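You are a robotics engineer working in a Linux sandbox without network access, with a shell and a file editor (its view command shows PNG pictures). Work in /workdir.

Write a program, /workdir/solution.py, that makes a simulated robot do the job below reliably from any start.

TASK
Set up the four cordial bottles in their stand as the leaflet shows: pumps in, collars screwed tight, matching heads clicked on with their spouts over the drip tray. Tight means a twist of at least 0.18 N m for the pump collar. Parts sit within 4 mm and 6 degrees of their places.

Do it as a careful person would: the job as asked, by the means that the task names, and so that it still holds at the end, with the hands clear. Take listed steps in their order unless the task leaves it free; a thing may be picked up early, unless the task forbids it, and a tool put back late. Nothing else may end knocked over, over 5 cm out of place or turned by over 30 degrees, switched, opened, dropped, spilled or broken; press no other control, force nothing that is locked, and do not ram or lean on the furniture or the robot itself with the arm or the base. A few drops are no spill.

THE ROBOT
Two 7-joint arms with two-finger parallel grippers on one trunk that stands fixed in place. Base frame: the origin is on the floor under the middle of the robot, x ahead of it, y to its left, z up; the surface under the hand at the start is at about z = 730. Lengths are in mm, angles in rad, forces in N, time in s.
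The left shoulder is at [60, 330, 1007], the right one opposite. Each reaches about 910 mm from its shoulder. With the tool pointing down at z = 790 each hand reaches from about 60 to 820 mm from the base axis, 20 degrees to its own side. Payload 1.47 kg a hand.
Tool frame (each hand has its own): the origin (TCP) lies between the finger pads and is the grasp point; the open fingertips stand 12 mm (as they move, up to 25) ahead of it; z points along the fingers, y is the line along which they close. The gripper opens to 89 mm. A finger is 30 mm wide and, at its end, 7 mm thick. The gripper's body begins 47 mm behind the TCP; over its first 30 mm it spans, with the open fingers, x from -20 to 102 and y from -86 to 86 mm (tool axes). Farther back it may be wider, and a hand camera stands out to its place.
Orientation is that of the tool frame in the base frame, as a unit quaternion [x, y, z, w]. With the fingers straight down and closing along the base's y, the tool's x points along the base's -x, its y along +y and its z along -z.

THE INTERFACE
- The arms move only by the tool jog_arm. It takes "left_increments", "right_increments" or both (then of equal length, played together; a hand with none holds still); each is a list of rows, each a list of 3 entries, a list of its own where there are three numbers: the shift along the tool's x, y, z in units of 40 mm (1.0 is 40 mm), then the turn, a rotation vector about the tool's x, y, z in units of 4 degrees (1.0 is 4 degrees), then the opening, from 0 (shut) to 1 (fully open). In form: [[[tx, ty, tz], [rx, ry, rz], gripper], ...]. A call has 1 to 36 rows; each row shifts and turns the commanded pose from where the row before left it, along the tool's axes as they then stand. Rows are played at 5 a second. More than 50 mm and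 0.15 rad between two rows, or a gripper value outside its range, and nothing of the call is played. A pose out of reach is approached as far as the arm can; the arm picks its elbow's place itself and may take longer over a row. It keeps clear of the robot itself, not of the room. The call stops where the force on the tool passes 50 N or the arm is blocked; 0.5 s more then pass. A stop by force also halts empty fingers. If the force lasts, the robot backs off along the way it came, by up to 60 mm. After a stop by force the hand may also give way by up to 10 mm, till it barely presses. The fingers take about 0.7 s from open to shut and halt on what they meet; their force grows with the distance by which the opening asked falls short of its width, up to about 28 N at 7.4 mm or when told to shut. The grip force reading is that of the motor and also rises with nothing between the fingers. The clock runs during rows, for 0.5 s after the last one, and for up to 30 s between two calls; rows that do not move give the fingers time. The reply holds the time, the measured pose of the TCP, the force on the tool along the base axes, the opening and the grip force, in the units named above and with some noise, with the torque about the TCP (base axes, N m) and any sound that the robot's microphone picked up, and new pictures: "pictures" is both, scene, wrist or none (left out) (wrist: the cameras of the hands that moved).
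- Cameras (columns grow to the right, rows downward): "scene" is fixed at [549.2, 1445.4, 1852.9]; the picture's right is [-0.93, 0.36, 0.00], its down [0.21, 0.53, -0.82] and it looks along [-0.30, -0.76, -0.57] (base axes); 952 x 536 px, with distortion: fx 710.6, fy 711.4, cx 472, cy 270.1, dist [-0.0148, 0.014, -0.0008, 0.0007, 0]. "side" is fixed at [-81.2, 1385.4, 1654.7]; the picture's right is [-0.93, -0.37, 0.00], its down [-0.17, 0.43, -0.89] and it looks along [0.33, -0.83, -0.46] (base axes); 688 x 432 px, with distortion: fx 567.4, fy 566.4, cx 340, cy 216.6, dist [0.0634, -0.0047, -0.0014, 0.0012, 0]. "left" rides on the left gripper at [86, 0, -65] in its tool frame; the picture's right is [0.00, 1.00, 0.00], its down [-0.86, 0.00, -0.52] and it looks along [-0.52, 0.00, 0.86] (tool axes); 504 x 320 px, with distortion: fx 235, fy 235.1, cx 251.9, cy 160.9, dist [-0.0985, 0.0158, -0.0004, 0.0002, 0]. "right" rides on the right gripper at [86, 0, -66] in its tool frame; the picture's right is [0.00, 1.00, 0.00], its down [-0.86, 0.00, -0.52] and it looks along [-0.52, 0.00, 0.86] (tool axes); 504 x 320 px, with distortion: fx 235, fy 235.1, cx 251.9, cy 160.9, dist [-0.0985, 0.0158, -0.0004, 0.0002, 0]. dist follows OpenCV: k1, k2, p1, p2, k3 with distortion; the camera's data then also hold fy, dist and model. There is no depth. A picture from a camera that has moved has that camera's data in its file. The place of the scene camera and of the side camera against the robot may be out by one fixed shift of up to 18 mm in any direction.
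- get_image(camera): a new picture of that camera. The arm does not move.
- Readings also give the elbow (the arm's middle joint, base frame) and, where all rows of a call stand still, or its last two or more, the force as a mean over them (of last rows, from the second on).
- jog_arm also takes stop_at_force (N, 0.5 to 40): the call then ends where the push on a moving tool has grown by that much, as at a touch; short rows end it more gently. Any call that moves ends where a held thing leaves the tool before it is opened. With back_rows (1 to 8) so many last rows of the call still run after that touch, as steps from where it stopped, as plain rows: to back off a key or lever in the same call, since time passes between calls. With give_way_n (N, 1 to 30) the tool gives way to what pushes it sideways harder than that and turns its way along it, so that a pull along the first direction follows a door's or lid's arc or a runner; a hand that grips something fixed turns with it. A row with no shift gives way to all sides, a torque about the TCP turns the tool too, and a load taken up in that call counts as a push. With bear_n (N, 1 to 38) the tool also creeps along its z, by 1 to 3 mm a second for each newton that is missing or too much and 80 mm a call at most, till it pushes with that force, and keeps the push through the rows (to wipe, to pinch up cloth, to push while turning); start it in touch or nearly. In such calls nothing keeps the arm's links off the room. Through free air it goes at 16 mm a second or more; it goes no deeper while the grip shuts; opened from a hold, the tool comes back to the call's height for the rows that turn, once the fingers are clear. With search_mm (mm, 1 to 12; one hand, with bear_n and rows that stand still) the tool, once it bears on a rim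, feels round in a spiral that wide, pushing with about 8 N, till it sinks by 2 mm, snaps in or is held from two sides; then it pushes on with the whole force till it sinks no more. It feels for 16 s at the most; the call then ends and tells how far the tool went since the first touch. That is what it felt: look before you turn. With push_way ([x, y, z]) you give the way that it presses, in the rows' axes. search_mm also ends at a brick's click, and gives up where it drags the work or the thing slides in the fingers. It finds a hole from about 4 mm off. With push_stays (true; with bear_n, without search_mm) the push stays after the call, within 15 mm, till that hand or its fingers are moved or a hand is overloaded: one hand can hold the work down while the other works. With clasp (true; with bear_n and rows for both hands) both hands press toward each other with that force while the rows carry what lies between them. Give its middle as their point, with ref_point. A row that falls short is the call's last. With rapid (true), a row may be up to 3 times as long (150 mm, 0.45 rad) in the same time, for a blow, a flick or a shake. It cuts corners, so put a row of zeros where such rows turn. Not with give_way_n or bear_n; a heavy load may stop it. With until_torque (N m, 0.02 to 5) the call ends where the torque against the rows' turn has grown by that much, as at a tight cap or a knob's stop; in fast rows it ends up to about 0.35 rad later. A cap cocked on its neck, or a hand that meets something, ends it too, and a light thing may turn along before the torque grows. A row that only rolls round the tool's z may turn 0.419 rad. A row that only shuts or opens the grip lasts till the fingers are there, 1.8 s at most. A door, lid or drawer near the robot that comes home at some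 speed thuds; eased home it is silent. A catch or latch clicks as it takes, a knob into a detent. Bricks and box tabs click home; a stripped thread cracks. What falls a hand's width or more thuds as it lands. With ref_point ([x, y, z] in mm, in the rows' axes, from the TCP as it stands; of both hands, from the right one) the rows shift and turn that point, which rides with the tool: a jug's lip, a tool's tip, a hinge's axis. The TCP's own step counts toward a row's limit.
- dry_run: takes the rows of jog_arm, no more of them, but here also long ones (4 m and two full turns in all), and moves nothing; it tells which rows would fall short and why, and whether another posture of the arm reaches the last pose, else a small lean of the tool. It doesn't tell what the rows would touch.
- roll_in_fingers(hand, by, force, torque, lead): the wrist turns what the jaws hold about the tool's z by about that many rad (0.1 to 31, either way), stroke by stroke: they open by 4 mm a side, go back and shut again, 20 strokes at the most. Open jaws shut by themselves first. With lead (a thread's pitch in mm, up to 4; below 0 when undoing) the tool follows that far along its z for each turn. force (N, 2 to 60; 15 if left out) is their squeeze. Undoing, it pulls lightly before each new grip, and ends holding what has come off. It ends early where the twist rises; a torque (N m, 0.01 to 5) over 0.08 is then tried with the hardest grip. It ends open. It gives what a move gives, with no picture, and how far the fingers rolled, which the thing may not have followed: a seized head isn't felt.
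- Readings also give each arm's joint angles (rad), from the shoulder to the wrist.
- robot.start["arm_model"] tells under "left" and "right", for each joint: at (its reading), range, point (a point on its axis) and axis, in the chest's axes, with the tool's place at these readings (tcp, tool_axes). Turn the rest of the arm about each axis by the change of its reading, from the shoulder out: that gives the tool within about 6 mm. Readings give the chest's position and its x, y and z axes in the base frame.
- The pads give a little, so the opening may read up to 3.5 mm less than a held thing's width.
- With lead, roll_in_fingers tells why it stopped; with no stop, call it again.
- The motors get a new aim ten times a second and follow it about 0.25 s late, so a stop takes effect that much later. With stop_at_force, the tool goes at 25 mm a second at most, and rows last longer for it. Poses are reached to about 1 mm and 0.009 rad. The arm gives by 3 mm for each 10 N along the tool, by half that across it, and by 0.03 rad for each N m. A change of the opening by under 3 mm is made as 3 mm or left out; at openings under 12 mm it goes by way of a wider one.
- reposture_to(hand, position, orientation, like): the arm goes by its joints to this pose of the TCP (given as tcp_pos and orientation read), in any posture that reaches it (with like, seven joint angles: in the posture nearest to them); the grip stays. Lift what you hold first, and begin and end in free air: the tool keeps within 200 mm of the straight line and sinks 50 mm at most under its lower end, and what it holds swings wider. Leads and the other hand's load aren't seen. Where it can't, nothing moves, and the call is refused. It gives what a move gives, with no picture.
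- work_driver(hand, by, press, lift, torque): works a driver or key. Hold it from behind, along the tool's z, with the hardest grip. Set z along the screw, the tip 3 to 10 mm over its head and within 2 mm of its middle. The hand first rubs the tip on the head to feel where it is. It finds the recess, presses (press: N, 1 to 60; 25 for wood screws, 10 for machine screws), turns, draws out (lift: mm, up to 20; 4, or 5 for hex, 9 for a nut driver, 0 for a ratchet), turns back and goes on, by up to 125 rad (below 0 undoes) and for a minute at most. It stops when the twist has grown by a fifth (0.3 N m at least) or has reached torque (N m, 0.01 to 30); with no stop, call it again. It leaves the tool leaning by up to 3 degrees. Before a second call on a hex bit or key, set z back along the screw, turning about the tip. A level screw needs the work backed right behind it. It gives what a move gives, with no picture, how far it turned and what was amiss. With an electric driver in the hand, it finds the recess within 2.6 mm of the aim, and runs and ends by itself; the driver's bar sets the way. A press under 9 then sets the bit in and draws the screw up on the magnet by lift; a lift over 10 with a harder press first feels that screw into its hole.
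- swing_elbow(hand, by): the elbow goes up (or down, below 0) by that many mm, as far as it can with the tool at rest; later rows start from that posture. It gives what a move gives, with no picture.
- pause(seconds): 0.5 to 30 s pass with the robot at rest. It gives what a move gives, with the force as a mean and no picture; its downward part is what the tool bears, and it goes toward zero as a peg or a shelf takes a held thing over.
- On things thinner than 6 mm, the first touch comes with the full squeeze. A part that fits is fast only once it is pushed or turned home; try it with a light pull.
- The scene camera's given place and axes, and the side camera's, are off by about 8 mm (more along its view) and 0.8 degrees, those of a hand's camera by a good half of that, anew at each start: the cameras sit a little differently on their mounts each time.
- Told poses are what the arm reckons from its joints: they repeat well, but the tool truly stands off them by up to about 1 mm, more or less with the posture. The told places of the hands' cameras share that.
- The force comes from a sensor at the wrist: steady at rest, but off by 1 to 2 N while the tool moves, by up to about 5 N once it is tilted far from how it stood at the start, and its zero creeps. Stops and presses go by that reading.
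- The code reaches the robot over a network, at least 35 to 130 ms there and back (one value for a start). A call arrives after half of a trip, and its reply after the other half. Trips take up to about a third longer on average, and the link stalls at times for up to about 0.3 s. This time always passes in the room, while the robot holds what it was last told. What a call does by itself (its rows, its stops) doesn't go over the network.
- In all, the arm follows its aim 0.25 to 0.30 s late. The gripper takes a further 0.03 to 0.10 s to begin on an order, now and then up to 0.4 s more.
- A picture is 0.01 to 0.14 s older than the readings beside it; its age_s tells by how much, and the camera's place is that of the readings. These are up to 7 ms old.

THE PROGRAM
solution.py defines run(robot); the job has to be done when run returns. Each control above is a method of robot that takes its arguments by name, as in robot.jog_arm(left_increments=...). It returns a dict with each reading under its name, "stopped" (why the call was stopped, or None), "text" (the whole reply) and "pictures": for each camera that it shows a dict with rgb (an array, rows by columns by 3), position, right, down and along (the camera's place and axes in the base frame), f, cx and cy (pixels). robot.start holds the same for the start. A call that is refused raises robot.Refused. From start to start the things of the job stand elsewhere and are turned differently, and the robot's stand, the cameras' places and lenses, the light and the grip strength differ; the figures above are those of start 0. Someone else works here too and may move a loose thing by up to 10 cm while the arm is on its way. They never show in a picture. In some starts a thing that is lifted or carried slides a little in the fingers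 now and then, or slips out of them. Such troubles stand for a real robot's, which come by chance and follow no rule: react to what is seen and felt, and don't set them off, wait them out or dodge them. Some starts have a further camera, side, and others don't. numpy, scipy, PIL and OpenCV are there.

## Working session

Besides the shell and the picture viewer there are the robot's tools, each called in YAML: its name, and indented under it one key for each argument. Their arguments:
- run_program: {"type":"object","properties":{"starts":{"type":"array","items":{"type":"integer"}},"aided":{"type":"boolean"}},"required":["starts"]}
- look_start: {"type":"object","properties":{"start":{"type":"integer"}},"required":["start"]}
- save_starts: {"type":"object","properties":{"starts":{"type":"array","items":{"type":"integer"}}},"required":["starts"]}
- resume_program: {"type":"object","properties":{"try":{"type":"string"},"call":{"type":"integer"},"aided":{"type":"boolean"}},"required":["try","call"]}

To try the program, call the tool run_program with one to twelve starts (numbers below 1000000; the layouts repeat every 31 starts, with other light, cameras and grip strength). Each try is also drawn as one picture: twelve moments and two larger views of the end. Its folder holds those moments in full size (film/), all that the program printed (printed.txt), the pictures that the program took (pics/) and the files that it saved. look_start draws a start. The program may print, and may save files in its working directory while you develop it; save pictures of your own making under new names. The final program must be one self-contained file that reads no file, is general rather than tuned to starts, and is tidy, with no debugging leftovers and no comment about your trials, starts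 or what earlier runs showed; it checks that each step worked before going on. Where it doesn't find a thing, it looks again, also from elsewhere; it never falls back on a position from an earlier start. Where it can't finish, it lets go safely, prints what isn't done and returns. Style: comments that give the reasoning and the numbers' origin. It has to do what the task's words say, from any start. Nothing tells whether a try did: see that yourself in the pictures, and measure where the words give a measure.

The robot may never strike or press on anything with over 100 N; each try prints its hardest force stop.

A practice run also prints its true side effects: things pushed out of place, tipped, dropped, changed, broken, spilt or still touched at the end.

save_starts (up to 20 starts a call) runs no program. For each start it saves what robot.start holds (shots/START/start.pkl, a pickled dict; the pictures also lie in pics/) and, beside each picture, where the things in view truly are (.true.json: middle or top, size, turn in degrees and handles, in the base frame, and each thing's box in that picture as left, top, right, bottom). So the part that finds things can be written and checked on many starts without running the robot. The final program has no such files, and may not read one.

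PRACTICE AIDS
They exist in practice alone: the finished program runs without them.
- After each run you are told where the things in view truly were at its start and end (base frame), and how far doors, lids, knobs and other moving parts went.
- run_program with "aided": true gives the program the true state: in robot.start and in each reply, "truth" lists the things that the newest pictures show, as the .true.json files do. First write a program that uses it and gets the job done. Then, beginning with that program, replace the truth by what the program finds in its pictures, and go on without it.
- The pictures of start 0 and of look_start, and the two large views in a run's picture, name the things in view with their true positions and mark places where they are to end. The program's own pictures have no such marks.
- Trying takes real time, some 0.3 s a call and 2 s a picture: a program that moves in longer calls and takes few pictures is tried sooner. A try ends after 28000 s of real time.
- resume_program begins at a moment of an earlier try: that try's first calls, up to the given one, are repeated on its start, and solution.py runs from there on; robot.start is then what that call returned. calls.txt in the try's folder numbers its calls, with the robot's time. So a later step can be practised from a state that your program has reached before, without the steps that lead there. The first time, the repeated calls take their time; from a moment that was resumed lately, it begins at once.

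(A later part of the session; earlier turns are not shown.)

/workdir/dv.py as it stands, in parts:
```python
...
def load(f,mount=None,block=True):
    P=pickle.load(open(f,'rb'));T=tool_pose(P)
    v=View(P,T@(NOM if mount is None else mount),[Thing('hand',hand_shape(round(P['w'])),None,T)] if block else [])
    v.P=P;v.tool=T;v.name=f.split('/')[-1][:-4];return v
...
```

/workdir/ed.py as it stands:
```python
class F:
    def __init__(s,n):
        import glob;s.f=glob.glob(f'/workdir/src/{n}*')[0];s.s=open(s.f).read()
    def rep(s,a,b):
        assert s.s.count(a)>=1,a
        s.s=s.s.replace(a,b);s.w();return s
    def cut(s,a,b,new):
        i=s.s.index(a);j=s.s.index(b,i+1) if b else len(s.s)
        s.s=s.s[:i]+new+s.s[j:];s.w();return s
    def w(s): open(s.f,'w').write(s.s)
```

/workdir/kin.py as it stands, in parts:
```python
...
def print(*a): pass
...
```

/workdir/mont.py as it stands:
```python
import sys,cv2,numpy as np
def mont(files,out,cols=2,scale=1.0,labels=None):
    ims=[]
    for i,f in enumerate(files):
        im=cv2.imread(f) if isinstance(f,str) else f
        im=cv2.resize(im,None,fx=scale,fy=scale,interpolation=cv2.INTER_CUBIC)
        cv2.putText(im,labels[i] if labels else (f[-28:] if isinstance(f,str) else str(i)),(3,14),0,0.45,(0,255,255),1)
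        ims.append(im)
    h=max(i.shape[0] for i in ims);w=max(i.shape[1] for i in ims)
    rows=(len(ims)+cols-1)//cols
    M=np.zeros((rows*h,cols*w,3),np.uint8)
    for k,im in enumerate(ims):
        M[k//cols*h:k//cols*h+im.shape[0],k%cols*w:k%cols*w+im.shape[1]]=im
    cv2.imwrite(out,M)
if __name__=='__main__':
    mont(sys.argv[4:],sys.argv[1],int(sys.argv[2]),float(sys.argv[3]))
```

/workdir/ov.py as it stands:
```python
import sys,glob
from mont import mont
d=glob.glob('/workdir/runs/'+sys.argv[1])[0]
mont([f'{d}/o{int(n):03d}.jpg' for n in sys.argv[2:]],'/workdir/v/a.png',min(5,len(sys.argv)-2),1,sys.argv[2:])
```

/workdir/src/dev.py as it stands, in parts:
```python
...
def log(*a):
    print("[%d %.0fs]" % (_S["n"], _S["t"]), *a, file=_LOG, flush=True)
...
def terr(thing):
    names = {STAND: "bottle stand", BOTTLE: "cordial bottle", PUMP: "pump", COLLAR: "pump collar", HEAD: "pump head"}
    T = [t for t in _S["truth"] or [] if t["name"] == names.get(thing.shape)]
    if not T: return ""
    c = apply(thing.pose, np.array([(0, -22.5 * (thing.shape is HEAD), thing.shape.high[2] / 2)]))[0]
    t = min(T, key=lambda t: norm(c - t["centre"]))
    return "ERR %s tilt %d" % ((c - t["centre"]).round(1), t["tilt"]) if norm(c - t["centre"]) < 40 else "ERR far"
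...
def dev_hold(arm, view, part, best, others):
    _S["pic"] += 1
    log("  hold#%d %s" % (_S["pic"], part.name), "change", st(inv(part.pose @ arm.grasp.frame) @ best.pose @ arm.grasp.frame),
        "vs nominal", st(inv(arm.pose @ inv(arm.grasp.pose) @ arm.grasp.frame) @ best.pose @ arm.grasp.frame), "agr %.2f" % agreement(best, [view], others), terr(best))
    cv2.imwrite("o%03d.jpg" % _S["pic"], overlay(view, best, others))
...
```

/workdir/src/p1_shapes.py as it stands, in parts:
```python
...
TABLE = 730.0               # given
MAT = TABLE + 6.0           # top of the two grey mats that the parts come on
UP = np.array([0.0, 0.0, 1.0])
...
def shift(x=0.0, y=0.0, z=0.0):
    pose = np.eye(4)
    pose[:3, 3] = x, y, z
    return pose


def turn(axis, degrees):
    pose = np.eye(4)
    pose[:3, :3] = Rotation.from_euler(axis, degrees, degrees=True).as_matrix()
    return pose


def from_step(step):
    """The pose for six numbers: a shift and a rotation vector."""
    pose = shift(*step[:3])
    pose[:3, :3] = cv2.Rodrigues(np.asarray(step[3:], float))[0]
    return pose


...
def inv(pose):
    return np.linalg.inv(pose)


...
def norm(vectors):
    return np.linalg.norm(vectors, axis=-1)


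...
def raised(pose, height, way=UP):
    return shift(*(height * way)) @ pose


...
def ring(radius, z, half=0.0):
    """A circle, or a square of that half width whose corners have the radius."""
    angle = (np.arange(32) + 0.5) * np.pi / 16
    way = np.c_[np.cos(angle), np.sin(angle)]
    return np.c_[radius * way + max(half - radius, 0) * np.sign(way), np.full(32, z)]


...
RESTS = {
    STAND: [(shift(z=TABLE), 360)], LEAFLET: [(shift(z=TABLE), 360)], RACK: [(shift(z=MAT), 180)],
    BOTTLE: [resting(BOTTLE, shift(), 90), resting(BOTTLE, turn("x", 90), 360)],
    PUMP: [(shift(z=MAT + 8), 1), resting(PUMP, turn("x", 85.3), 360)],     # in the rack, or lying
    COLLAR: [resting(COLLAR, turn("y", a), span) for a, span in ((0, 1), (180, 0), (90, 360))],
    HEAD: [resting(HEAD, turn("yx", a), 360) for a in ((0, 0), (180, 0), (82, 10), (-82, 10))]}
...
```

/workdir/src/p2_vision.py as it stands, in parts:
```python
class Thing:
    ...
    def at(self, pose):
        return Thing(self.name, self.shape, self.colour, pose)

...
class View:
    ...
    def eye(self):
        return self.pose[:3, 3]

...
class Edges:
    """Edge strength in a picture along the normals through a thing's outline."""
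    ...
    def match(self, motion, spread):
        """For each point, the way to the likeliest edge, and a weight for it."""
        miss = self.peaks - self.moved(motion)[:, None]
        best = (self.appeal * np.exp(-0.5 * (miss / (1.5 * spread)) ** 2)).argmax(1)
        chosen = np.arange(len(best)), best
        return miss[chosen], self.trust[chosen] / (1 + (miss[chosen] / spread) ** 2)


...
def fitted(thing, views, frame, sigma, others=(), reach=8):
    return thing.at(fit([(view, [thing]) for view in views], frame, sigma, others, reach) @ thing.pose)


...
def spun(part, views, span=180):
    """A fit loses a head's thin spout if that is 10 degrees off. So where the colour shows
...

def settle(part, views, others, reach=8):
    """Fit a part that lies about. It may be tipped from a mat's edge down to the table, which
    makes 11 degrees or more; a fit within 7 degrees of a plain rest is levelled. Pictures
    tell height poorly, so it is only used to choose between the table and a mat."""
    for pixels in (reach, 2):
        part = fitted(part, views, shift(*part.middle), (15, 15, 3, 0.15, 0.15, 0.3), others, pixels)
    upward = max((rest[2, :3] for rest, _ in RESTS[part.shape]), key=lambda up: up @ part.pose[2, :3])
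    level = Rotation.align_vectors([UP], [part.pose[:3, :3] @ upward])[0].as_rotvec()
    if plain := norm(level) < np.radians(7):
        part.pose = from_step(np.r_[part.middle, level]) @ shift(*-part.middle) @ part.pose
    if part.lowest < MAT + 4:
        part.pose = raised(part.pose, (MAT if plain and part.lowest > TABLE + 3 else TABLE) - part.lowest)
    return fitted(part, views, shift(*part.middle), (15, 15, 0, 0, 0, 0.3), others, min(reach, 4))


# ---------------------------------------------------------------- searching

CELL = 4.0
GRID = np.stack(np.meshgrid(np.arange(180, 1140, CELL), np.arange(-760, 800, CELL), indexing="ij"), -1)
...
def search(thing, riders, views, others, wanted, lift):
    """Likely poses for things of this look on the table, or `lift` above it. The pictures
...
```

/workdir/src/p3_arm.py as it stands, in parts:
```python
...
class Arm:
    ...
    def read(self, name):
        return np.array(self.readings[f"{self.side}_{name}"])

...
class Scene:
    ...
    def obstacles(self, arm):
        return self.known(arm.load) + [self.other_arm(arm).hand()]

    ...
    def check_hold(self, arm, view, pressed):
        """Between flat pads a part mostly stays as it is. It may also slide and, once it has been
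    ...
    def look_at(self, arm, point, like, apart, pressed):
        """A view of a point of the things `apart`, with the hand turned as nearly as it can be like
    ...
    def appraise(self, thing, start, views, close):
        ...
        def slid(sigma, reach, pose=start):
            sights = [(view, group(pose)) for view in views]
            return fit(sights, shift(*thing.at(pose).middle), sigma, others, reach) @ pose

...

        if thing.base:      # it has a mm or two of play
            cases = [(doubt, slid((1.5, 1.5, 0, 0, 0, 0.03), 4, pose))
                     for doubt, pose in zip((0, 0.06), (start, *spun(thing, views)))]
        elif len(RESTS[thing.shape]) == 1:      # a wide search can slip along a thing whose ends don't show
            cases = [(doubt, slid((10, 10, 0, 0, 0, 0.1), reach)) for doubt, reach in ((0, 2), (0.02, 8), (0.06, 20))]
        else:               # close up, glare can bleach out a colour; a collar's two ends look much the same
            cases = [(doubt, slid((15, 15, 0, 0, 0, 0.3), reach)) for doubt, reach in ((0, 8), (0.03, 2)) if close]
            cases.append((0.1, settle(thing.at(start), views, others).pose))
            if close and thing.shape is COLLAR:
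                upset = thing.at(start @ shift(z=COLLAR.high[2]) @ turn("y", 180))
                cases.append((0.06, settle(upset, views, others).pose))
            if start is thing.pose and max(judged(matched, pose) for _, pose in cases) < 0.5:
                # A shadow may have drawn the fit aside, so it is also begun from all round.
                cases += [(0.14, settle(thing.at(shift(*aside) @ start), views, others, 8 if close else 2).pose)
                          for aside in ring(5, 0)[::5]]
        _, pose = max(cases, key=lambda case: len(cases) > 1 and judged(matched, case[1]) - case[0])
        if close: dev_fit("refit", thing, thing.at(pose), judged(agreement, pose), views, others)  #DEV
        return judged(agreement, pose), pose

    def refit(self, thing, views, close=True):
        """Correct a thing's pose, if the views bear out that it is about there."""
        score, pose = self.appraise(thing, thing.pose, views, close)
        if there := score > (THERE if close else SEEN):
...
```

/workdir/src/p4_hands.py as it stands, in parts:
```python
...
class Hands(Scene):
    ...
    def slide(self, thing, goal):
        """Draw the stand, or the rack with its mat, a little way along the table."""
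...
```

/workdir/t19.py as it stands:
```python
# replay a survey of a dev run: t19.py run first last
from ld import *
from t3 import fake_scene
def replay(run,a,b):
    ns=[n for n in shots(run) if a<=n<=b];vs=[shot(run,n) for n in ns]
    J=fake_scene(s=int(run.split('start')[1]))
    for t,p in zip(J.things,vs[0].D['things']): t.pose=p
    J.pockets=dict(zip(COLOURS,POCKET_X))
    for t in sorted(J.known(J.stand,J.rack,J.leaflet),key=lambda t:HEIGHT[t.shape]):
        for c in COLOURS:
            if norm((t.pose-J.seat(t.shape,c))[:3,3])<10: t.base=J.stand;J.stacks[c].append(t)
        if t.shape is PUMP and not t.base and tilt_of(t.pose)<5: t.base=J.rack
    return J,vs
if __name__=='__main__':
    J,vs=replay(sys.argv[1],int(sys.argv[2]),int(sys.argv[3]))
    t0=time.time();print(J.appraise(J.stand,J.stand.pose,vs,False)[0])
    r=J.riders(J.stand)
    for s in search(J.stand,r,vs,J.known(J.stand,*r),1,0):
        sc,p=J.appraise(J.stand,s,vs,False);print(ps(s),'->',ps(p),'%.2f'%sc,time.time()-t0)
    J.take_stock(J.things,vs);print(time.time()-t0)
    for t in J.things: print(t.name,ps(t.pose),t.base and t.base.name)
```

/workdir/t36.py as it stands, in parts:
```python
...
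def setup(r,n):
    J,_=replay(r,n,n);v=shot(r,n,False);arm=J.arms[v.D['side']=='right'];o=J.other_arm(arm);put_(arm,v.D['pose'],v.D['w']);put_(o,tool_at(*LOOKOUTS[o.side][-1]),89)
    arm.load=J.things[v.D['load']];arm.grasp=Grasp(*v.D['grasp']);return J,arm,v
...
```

```bash
cd /workdir && python3 - <<'E'
from ed import F
F('p3').cut('    def check_hold(self','    def look_at(self','''    def check_hold(self, arm, view, pressed):
        """Between flat pads a part mostly stays as it is. It may also slide, mostly down or out, and
        swivel once it has been `pressed` on something. The less likely the change, the clearer the
        picture has to be. Level edges count as much as upright ones, since only they show a slide."""
        part, (ahead, across, out) = arm.load, arm.pose[:3, :3].T
        frame, others = part.pose @ arm.grasp.frame, self.obstacles(arm)
        cases = [(doubt, (1, 0.2, 0, 0, 0, 0.02), pose)
                 for doubt, pose in zip((0, 0.05), (part.pose, *spun(part, [view], 40)))]
        slides = [(0, far * way) for far in np.arange(3, 8 + part.radius / 3, 2.5)
                  for way in [out] + [across[2] * across - UP] * int(out[2] > -0.99)]
        slides += [(0.006 * far, -far * out) for far in (3, 6, 9)]
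        slides += [(0.01 * abs(far), far * ahead) for far in (3, -3, 6, -6)]
        cases += [(0.035 + doubt, (0.7, 0.2, 0.7, 0, 0, 0.02), shift(*by) @ part.pose) for doubt, by in slides]
        cases += [(0.15, (2, 0.2, 2, 0, 0.1, 0.1), raised(frame, far, out) @ turn("y", swivel) @ inv(arm.grasp.frame))
                  for far in (0, -5) for swivel in (0, -12, 12) if pressed]
        best, score = part, 0.24
        for doubt, sigma, pose in cases:
            guess = fitted(part.at(pose), [view], frame, sigma, others, 4 * max(sigma[0], 1))
            edges = Edges(guess, view, others, 2)
            if len(ways := edges.normals ** 2):
                if (merit := np.mean(edges.match(np.eye(4), 0.8)[1] @ ways / (ways.sum(0) + 10)) - doubt) > score:
                    best, score = guess, merit
        dev_hold(arm, view, part, best, others)  #DEV
        part.pose, arm.hold = best.pose, inv(arm.pose) @ best.pose

''')
E
(timeout 570 python3 t36.py bottle,collar 2 '02[0345]_*' > o1.txt 2>&1 & timeout 570 python3 t36.py pump,head 2 '02[0345]_*' > o2.txt 2>&1; wait); tail -n3 o1.txt o2.txt; python3 -c "
import pickle
print(pickle.load(open('bad_bot.pkl','rb'))[:30]);print(pickle.load(open('bad_pum.pkl','rb'))[:30])"
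```

```text
==> o1.txt <==
bottle ['0/86', '2/86', '1/86', '2/86', '4/86']
collar ['0/82', '0/82', '0/82']
cpu 0.19

==> o2.txt <==
pump ['0/82', '9/82', '3/82', '3/82', '4/82']
head ['0/78', '2/78', '1/78']
cpu 0.28
[('start144', 88, 'bottle', 35, 3), ('start190', 107, 'bottle', 3, 3), ('start204', 38, 'bottle', 3, 3), ('start204', 38, 'bottle', 11, 4), ('start204', 38, 'bottle', 21, 4), ('start204', 38, 'bottle', 26, 26), ('start215', 123, 'bottle', 29, 29), ('start220', 106, 'bottle', 35, 35), ('start203', 110, 'bottle', 14, 13)]
[('start135', 405, 'head', 7, 9), ('start143', 169, 'pump', 5, 3), ('start143', 169, 'pump', 29, 3), ('start143', 127, 'pump', 3, 3), ('start147', 190, 'pump', 34, 3), ('start190', 372, 'head', 3, 4), ('start195', 137, 'pump', 8, 3), ('start195', 137, 'pump', 18, 3), ('start196', 175, 'pump', 33, 4), ('start208', 169, 'pump', 2, 3), ('start208', 169, 'pump', 6, 3), ('start208', 169, 'pump', 19, 3), ('start208', 169, 'pump', 30, 3), ('start221', 192, 'pump', 2, 3), ('start227', 582, 'head', 3, 3), ('start231', 174, 'pump', 21, 3), ('start239', 134, 'pump', 4, 5), ('start239', 137, 'pump', 3, 3), ('start246', 199, 'pump', 12, 3), ('start166', 149, 'pump', 2, 3), ('start178', 227, 'pump', 3, 3), ('start238', 300, 'pump', 2, 3)]
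```

```bash
cd /workdir && cat > t39.py <<'E'
# in-hand check replayed on real shots, against the truth
from t36 import *
_S={};exec(re.search(r'def terr.*?ERR far"\n',open('src/dev.py').read(),re.S)[0])
def err(t):
    m=re.search(r'\[(.*?)\]',terr(t));return np.array(m[1].split(),float) if m else np.full(3,99.)
N_=0
for r in sum([sorted(glob.glob('runs/'+a)) for a in sys.argv[1:]],[]):
    r=r[5:]
    for l in open('runs/%s/log.txt'%r):
        m=re.match(r'\[(\d+).*hold#(\d+) (.*?) change \[(.*?) \|.*ERR (\[(.*?)\]|far)',l)
        if m and m[3]!='yellow head':
            J,arm,v=setup(r,int(m[1]));_S['truth']=v.D['truth'];p0=arm.load.pose;e0=err(arm.load);J.check_hold(arm,v,False);e=err(arm.load);old=np.array((m[6] or '99 99 99').split(),float);N_+=1
            if abs(norm(e)-norm(old))>1.5 or norm(e)>4.5: print(r,m[1],m[2],m[3],'before',e0,'old',old,'new',e)
print(N_)
E
(timeout 570 python3 t39.py '019_start99' '025_*' 023_start203 > o1.txt 2>&1 & timeout 570 python3 t39.py '024_*' > o2.txt 2>&1; wait); cat o1.txt o2.txt | cut -c1-140| tail -50
```

```text
019_start99 83 19 red bottle before [-0.4  0.1 16.5] old [-0.6  0.3 16.5] new [-0.6  0.2  0.7]
019_start99 87 20 red bottle before [-0.3 -0.2 16.5] old [-0.1 -0.2 16.5] new [-0.2 -0.2 -1.2]
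019_start99 90 22 red bottle before [-0.4 -0.  16. ] old [-0.6 -0.1 16. ] new [-0.1 -0.1 -1.4]
019_start99 429 187 green head before [ 0.9 -0.3  0.2] old [-0.1  0.2  0.2] new [ 1.5 -0.6  1.8]
025_start200 83 18 red bottle before [-0.6 -0.7  4.2] old [-4.  -1.7  3.4] new [-2.4 -1.2 -2. ]
025_start203 618 220 red head before [2.5 0.2 0.5] old [2.3 0.3 1.2] new [ 0.5 -0.3  0.1]
025_start203 628 225 red head before [-0.1 -0.4  2.4] old [-0.1 -0.4  2.4] new [ 0.4  0.1 -0.1]
025_start207 161 25 red bottle before [ 1.2  0.3 21.6] old [ 0.2  0.5 21.6] new [-0.4  0.   1.2]
025_start207 166 26 red bottle before [-0.2  0.5 21.9] old [-0.2  1.4 21.9] new [-0.2  1.4 21.9]
025_start207 169 28 red bottle before [ 0.3  1.3 20.8] old [ 0.2  1.5 20.8] new [ 0.   2.7 -1.2]
025_start207 175 30 red bottle before [ 0.5  0.4 20.7] old [ 0.4  1.  20.7] new [ 0.4  1.  -1.2]
025_start207 178 32 red bottle before [-0.3  0.8 21.6] old [-0.3  1.2 27.8] new [-0.4  1.3 -0.4]
025_start207 180 34 red bottle before [-0.3  0.8 27.1] old [-0.4  0.8 27.1] new [-0.3  0.7 -1. ]
025_start207 187 36 red bottle before [ 0.4  0.7 27.4] old [ 0.3  0.8 27.4] new [ 0.4  0.5 -0.9]
025_start207 190 38 red bottle before [-0.6 -0.1 26.5] old [-0.5  0.4 26.5] new [-0.5  0.4 26.5]
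025_start207 192 40 red bottle before [ 0.4 -1.4 25.9] old [ 0.4 -1.4 25.9] new [ 0.7 -0.6 17.7]
025_start207 194 42 red bottle before [ 0.4  0.8 18.1] old [ 0.3  0.5 18.1] new [ 0.3  0.3 12.7]
025_start207 204 44 red bottle before [-0.5  0.4 10.6] old [-0.5  0.4 10.6] new [-0.5  0.4 10.6]
025_start207 301 71 pump before [ 0.6  0.1 -0.2] old [0.6 0.1 1.9] new [ 0.3 -0.2 -0.2]
025_start207 320 83 pump before [-0.6  0.   0.2] old [0.  0.3 2.4] new [-0.6  0.   0.2]
025_start234 472 171 collar before [-4.3  1.7  3.1] old [-4.3  1.7  3.1] new [-4.3  1.7  3.1]
025_start234 475 172 collar before [1.9 3.  4.8] old [1.9 3.  4.8] new [1.9 3.  4.8]
025_start234 478 176 collar before [0.5 0.3 5.3] old [0.5 0.3 5.3] new [0.5 0.3 5.3]
025_start234 484 180 collar before [2.3 2.9 4.4] old [2.3 2.9 4.4] new [2.3 2.9 4.4]
025_start234 487 184 collar before [1.4 0.  5.3] old [1.4 0.  5.3] new [1.4 0.  5.3]
025_start234 496 188 collar before [1.8 3.  4.7] old [1.8 3.  4.7] new [1.8 3.  4.7]
025_start234 499 192 collar before [0.9 0.7 5.4] old [0.9 0.7 5.4] new [0.9 0.7 5.4]
025_start234 508 196 collar before [1.1 0.7 5.1] old [1.1 0.7 5.1] new [1.1 0.7 5.1]
025_start234 594 225 teal head before [-0.2  0.1  3.4] old [-0.4  0.3  0.9] new [ 0.5 -1.5  2.9]
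025_start238 234 45 pump before [-0.5  0.4 -0.3] old [-0.6  0.4 -0.3] new [-0.6  0.4  2.2]
025_start239 170 62 pump before [-1.   0.4 -0. ] old [-0.8 -0.  -2. ] new [-0.6 -0.5 -7.7]
025_start239 190 73 pump before [-0.6  0.1 -0.4] old [-1.1  0.1 -2.5] new [-0.   0.3 -0.4]
023_start203 210 37 red bottle before [99. 99. 99.] old [99. 99. 99.] new [99. 99. 99.]
023_start203 215 38 red bottle before [99. 99. 99.] old [99. 99. 99.] new [99. 99. 99.]
435
024_start220 88 20 red bottle before [-0.1 -0.1  3.5] old [0.1 1.4 3.5] new [0.1 0.7 2. ]
024_start220 91 22 red bottle before [0.6 1.5 3.3] old [0.7 1.6 3.3] new [0.6 0.9 1.9]
024_start224 132 38 pump before [ 0.2 -0.2  1.6] old [ 0.9 -0.5  3.4] new [ 0.2 -0.2  1.6]
024_start226 419 179 green head before [ 3.3 -0.8  0.8] old [ 3.  -0.5  3.5] new [ 3.  -0.5  3.5]
024_start239 197 73 pump before [-0.1  0.9 -0.4] old [-0.9  0.8 -2.6] new [ 0.4  1.  -0.4]
024_start239 303 114 collar before [99. 99. 99.] old [99. 99. 99.] new [99. 99. 99.]
024_start239 308 115 collar before [99. 99. 99.] old [99. 99. 99.] new [99. 99. 99.]
024_start239 311 119 collar before [99. 99. 99.] old [99. 99. 99.] new [99. 99. 99.]
024_start239 452 161 collar before [99. 99. 99.] old [99. 99. 99.] new [99. 99. 99.]
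024_start239 457 162 collar before [99. 99. 99.] old [99. 99. 99.] new [99. 99. 99.]
024_start239 460 166 collar before [99. 99. 99.] old [99. 99. 99.] new [99. 99. 99.]
024_start239 499 183 collar before [ 1.  -5.4 -1. ] old [ 0.6 -3.2 -1.6] new [ 1.9 -8.1  0.7]
024_start239 694 251 green head before [-0.9  0.5 -0.7] old [-1.5 -0.  -2.4] new [-0.6  0.5 -0.7]
527
```

```bash
cd /workdir && awk -F'[[ ]' '$2>=424 && $2<=472' runs/025_start234/log.txt | grep -v 'repo\|stock [^c]' | grep -v ' 10[0-9][0-9]\.[0-9] y' | cut -c1-165; python3 ov.py 025_start234 164 165 169 170 171 172 176 196
```

```text
[424 941s]      . r jog_  (582.4 50.3 942.3 y157.9 t0.3) w 51.2 F [-0.2  0.9  0.4] T [-0.15 -0.02  0.  ] 
[428 949s]      . r jog_  (660.0 -139.7 835.0 y-28.6 t16.6) w 51.2 F [-0.3  0.6  0.5] T [-0.1  -0.01 -0.03] 
[428 949s]   refit#163 collar (684.3 -145.9 743.3 y-12.2 t48.7) d [-1.5  2.8  0.3] agr 0.4 ERR [-4.4  1.5  4.6] tilt 0
[429 950s]      . r jog_  (660.0 -139.8 835.0 y-28.0 t16.7) w 51.2 F [-0.3  0.6  0.6] T [-0.1   0.   -0.03] 
[429 950s] TAKE collar right cost 20.8 grasp 9.5 foot 0 tool (662.4 -137.7 767.8 y166.0 t33.8) way [0. 0. 1.]
[430 954s]      . r jog_  (660.0 -139.7 835.1 y-28.1 t16.6) w 51.2 F [-0.3  0.6  0.6] T [-0.1  -0.01 -0.03] 
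[432 960s]      . r jog_  (662.3 -137.5 832.6 y166.1 t33.7) w 51.2 F [-0.6  0.4  0.3] T [-0.05 -0.04 -0.01] 
[432 960s]   refit#164 collar (687.4 -147.2 743.3 y-12.2 t48.7) d [ 3.1 -1.3 -0. ] agr 0.15 ERR [-1.3  0.3  4.6] tilt 0
[432 960s] MISHAP the collar is not where it was
[462 1020s]   refit#165 collar (707.8 111.8 874.0 y-153.8 t0.0) d [-0.7 -0.2 -0. ] agr 0.5 ERR [-1.2  0.8  0.5] tilt 0
[462 1020s]   refit#166 collar (645.6 80.8 874.0 y-153.8 t0.0) d [-0.1 -0.2 -0. ] agr 0.54 ERR [-0.4 -0.2  0.5] tilt 0
[462 1020s]   refit#167 collar (583.6 49.5 874.0 y-153.8 t0.0) d [ 0.1 -0.6 -0. ] agr 0.26 ERR [ 0.6 -0.5  0.5] tilt 0
[462 1020s]   refit#168 pump (521.0 19.5 766.0 y-153.8 t0.0) d [0.9 0.4 0. ] agr 0.54 ERR [ 0.  -0.5  0.1] tilt 0
[462 1020s]    stock collar (645.6 80.8 874.0 y-153.8 t0.0) agr 0.54 ERR [-0.4 -0.2  0.5] tilt 0
[462 1020s]    stock collar (707.8 111.8 874.0 y-153.8 t0.0) agr 0.50 ERR [-1.2  0.8  0.5] tilt 0
[462 1020s]    stock collar (583.6 49.5 874.0 y-153.8 t0.0) agr 0.26 ERR [ 0.6 -0.5  0.5] tilt 0
[462 1020s]    stock collar (685.1 -147.7 742.1 y-13.5 t43.5) agr 0.32 ERR [-2.7  0.3  4. ] tilt 0
[462 1020s] INSTALL collar -> yellow cpu 176
[462 1020s] TAKE collar right cost 22.0 grasp 6.0 foot 0 tool (668.3 -139.3 768.6 y-31.8 t13.8) way [0. 0. 1.]
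[466 1044s]      . r jog_  (668.3 -139.5 833.4 y-31.6 t13.8) w 52.0 F [-0.5  0.9  0.2] T [-0.14 -0.06 -0.04] 
[466 1044s]   refit#169 collar (684.0 -146.4 742.1 y-13.5 t43.5) d [-1.1  1.3  0. ] agr 0.38 ERR [-3.8  1.6  4. ] tilt 0
[467 1046s]      . r jog_ {'stop_at_force': 6} (667.4 -138.4 796.5 y-32.2 t13.7) w 52.0 F [-0.1  0.4  0.2] T [-0.07  0.   -0.02] 
[468 1047s]      . r jog_  (667.4 -138.2 796.8 y-32.2 t13.8) w 52.0 F [-0.2  0.4  0.2] T [-0.07 -0.01 -0.02] 
[468 1047s]   refit#170 collar (683.6 -146.2 742.1 y-13.5 t43.5) d [-0.4  0.2 -0. ] agr 0.23 ERR [-4.2  1.8  4. ] tilt 0
[469 1049s]      . r jog_ {'stop_at_force': 6} (666.4 -137.8 768.4 y-31.4 t13.6) w 52.0 F [0.  0.7 0.4] T [-0.12  0.02 -0.02] 
[470 1050s]      . r jog_  (666.5 -137.7 768.7 y-31.4 t13.6) w 35.5 F [-0.1  0.9  0.3] T [-0.14  0.   -0.02] 
[471 1051s]      . r jog_  (666.2 -137.8 833.7 y-31.7 t13.6) w 35.5 F [-0.1  1.2  0.2] T [-0.18  0.01 -0.04] 
[472 1052s]      . r jog_  (666.4 -137.7 833.7 y-31.6 t13.7) w 35.5 F [-0.2  1.2  0.1] T [-0.19 -0.01 -0.04] 
[472 1052s]   hold#171 collar change [0.0 -0.0 0.0 | 0.0 -0.0 -0.0] vs nominal [0.2 0.0 -0.3 | -0.0 -0.2 0.0] agr 0.10 ERR [-4.3  1.7  3.1] tilt 0
[472 1052s] PLACE right cost 10.1 grasp 6.0 foot 0 tool (517.2 16.4 912.4 y-138.8 t30.2) way [0. 0. 1.]
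```

View /workdir/v/a.png

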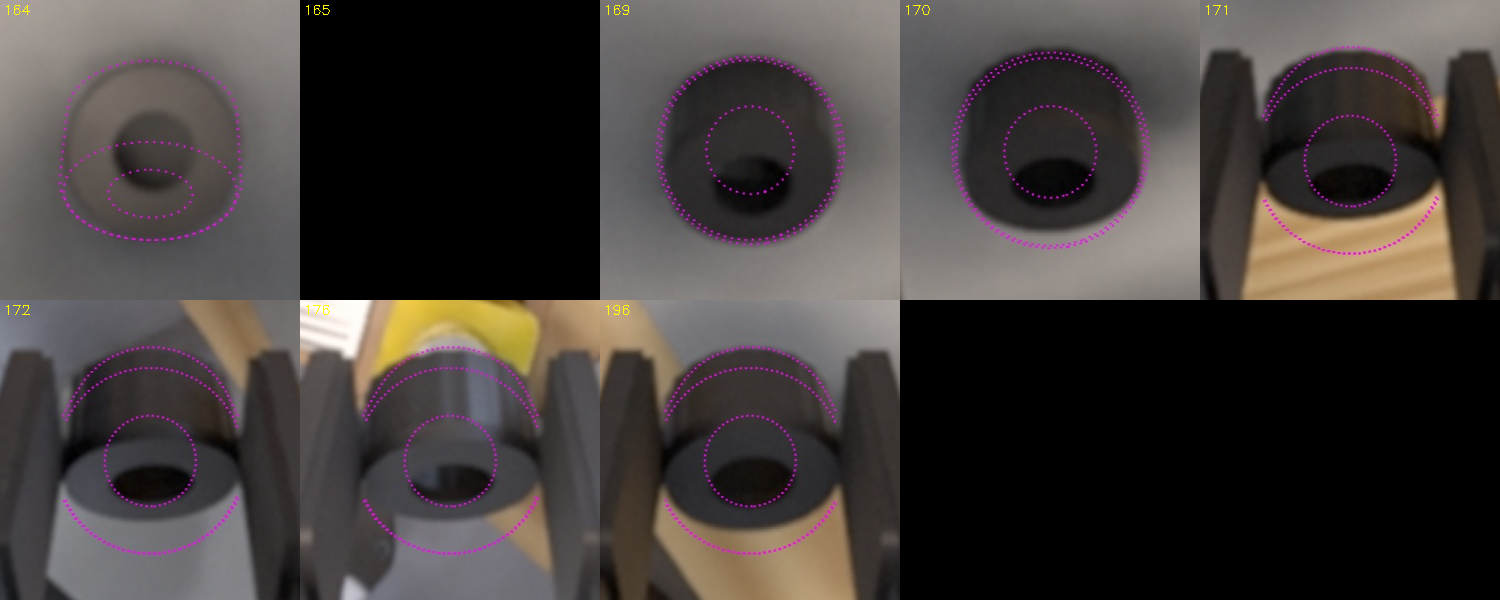

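```bash
cd /workdir && grep "collar (68[0-9]" runs/025_start234/log.txt | head -4 | cut -c1-150; python3 - <<'E'
from ed import F
F('p2').cut('def settle(part','''

# ---------------------------------------------------------------- searching''','''def levelled(part):
    """The part turned into the nearest plain rest, and by how many degrees it is tipped from that."""
    upward = max((rest[2, :3] for rest, _ in RESTS[part.shape]), key=lambda up: up @ part.pose[2, :3])
    level = Rotation.align_vectors([UP], [part.pose[:3, :3] @ upward])[0].as_rotvec()
    return part.at(from_step(np.r_[part.middle, level]) @ shift(*-part.middle) @ part.pose), np.degrees(norm(level))


def settle(part, views, others, reach=8):
    """Fit a part that lies about. It may be tipped from a mat's edge down to the table, which
    makes 11 degrees or more; a fit within 7 degrees of a plain rest is levelled. Pictures
    tell height poorly, so it is only used to choose between the table and a mat."""
    for pixels in (reach, 2):
        part = fitted(part, views, shift(*part.middle), (15, 15, 3, 0.15, 0.15, 0.3), others, pixels)
    level, tipped = levelled(part)
    part = level if tipped < 7 else part
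    if part.lowest < MAT + 4:
        part.pose = raised(part.pose, (MAT if part is level and part.lowest > TABLE + 3 else TABLE) - part.lowest)
    return fitted(part, views, shift(*part.middle), (15, 15, 0, 0, 0, 0.3), others, min(reach, 4))
''')
F('p3').rep('''                          for aside in ring(5, 0)[::5]]
''','''                          for aside in ring(5, 0)[::5]]
            level, tipped = levelled(settled)
            if tipped > 1:
                cases += [(0.12, slid((15, 15, 0, 0, 0, 0.3), 8, raised(level.pose, z - level.lowest)))
                          for z in (TABLE, MAT)]
            # A mat's edge tips nothing by over 20 degrees.
            cases = [(doubt + 0.12 * (levelled(thing.at(pose))[1] > 22), pose) for doubt, pose in cases]
''').rep('''            cases.append((0.1, settle(thing.at(start), views, others).pose))
''','''            settled = settle(thing.at(start), views, others)
            cases.append((0.1, settled.pose))
''')
E
grep -h "stock collar\|stock .* head" runs/0{19,20,23,24,25}_*/log.txt | python3 -c "
import sys,re,collections
C=collections.Counter()
for l in sys.stdin:
    m=re.search(r'(collar|head) \(\S+ \S+ (\S+) \S+ t(\S+)\).*tilt (\d+)',l)
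    if m and float(m[2])<800 and l.startswith('[2'): C[m[1],int(m[4])//3*3,int(float(m[3]))//3*3]+=1
print(sorted(C.items()))"; cat t3.py | head -40
```

```text
[428 949s]   refit#163 collar (684.3 -145.9 743.3 y-12.2 t48.7) d [-1.5  2.8  0.3] agr 0.4 ERR [-4.4  1.5  4.6] tilt 0
[432 960s]   refit#164 collar (687.4 -147.2 743.3 y-12.2 t48.7) d [ 3.1 -1.3 -0. ] agr 0.15 ERR [-1.3  0.3  4.6] tilt 0
[462 1020s]    stock collar (685.1 -147.7 742.1 y-13.5 t43.5) agr 0.32 ERR [-2.7  0.3  4. ] tilt 0
[466 1044s]   refit#169 collar (684.0 -146.4 742.1 y-13.5 t43.5) d [-1.1  1.3  0. ] agr 0.38 ERR [-3.8  1.6  4. ] tilt 0
[(('collar', 0, 0), 192), (('collar', 0, 6), 1), (('collar', 0, 9), 1), (('collar', 0, 105), 1), (('collar', 0, 117), 1), (('collar', 9, 0), 1), (('collar', 9, 6), 1), (('collar', 9, 9), 6), (('collar', 9, 12), 3), (('collar', 9, 15), 2), (('collar', 12, 9), 10), (('collar', 12, 12), 10), (('collar', 12, 15), 7), (('collar', 15, 9), 1), (('collar', 15, 12), 8), (('collar', 15, 15), 7), (('collar', 15, 18), 3), (('collar', 18, 18), 6), (('head', 0, 0), 178), (('head', 0, 6), 1), (('head', 0, 9), 2), (('head', 0, 12), 1), (('head', 0, 24), 1), (('head', 18, 18), 3), (('head', 30, 24), 1), (('head', 30, 27), 1), (('head', 180, 180), 10)]
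# offline survey test
from ld import *
import types
M=pickle.load(open('mounts.pkl','rb'))
def fake_scene(cls=Job,s=0):
    st=pickle.load(open(f'shots/{s%31}/start.pkl','rb'));return cls(types.SimpleNamespace(start=st,Refused=ValueError))
if __name__=='__main__':
  for s in map(int,sys.argv[1:]):
    t0=time.time();vs,T=survey(s);J=fake_scene(s=s)
    for a,c in zip(J.arms,'LR'): a.mount=M[s,c]
    J.park=lambda a:0;J.tour=lambda a:[v for v in vs if v.name[0]==a.side[0].upper()]
    J.survey();row=''
    for t in J.things:
        tr=[x for x in T if x.shape is t.shape and x.colour==t.colour]
        if t.pose is None: row+=' MISSING '+t.name;continue
        row+=' %s%d'%(t.name.split()[-1][0],100*agreement(t,vs,J.known(t)))
        if tr:
            x=min(tr,key=lambda x:norm(t.middle-x.middle));e=t.middle-x.middle
            if x.tilt or tilt_of(t.pose)>1: row+='/t%d:%d'%(tilt_of(t.pose),x.tilt)
            if norm(e)>2.2 and not x.tilt: row+='!%s'%e.round(0)
    print(s,'%.0fs'%(time.time()-t0),row,flush=True);pickle.dump([t.pose for t in J.things],open(f'v/known{s}.pkl','wb'))
```

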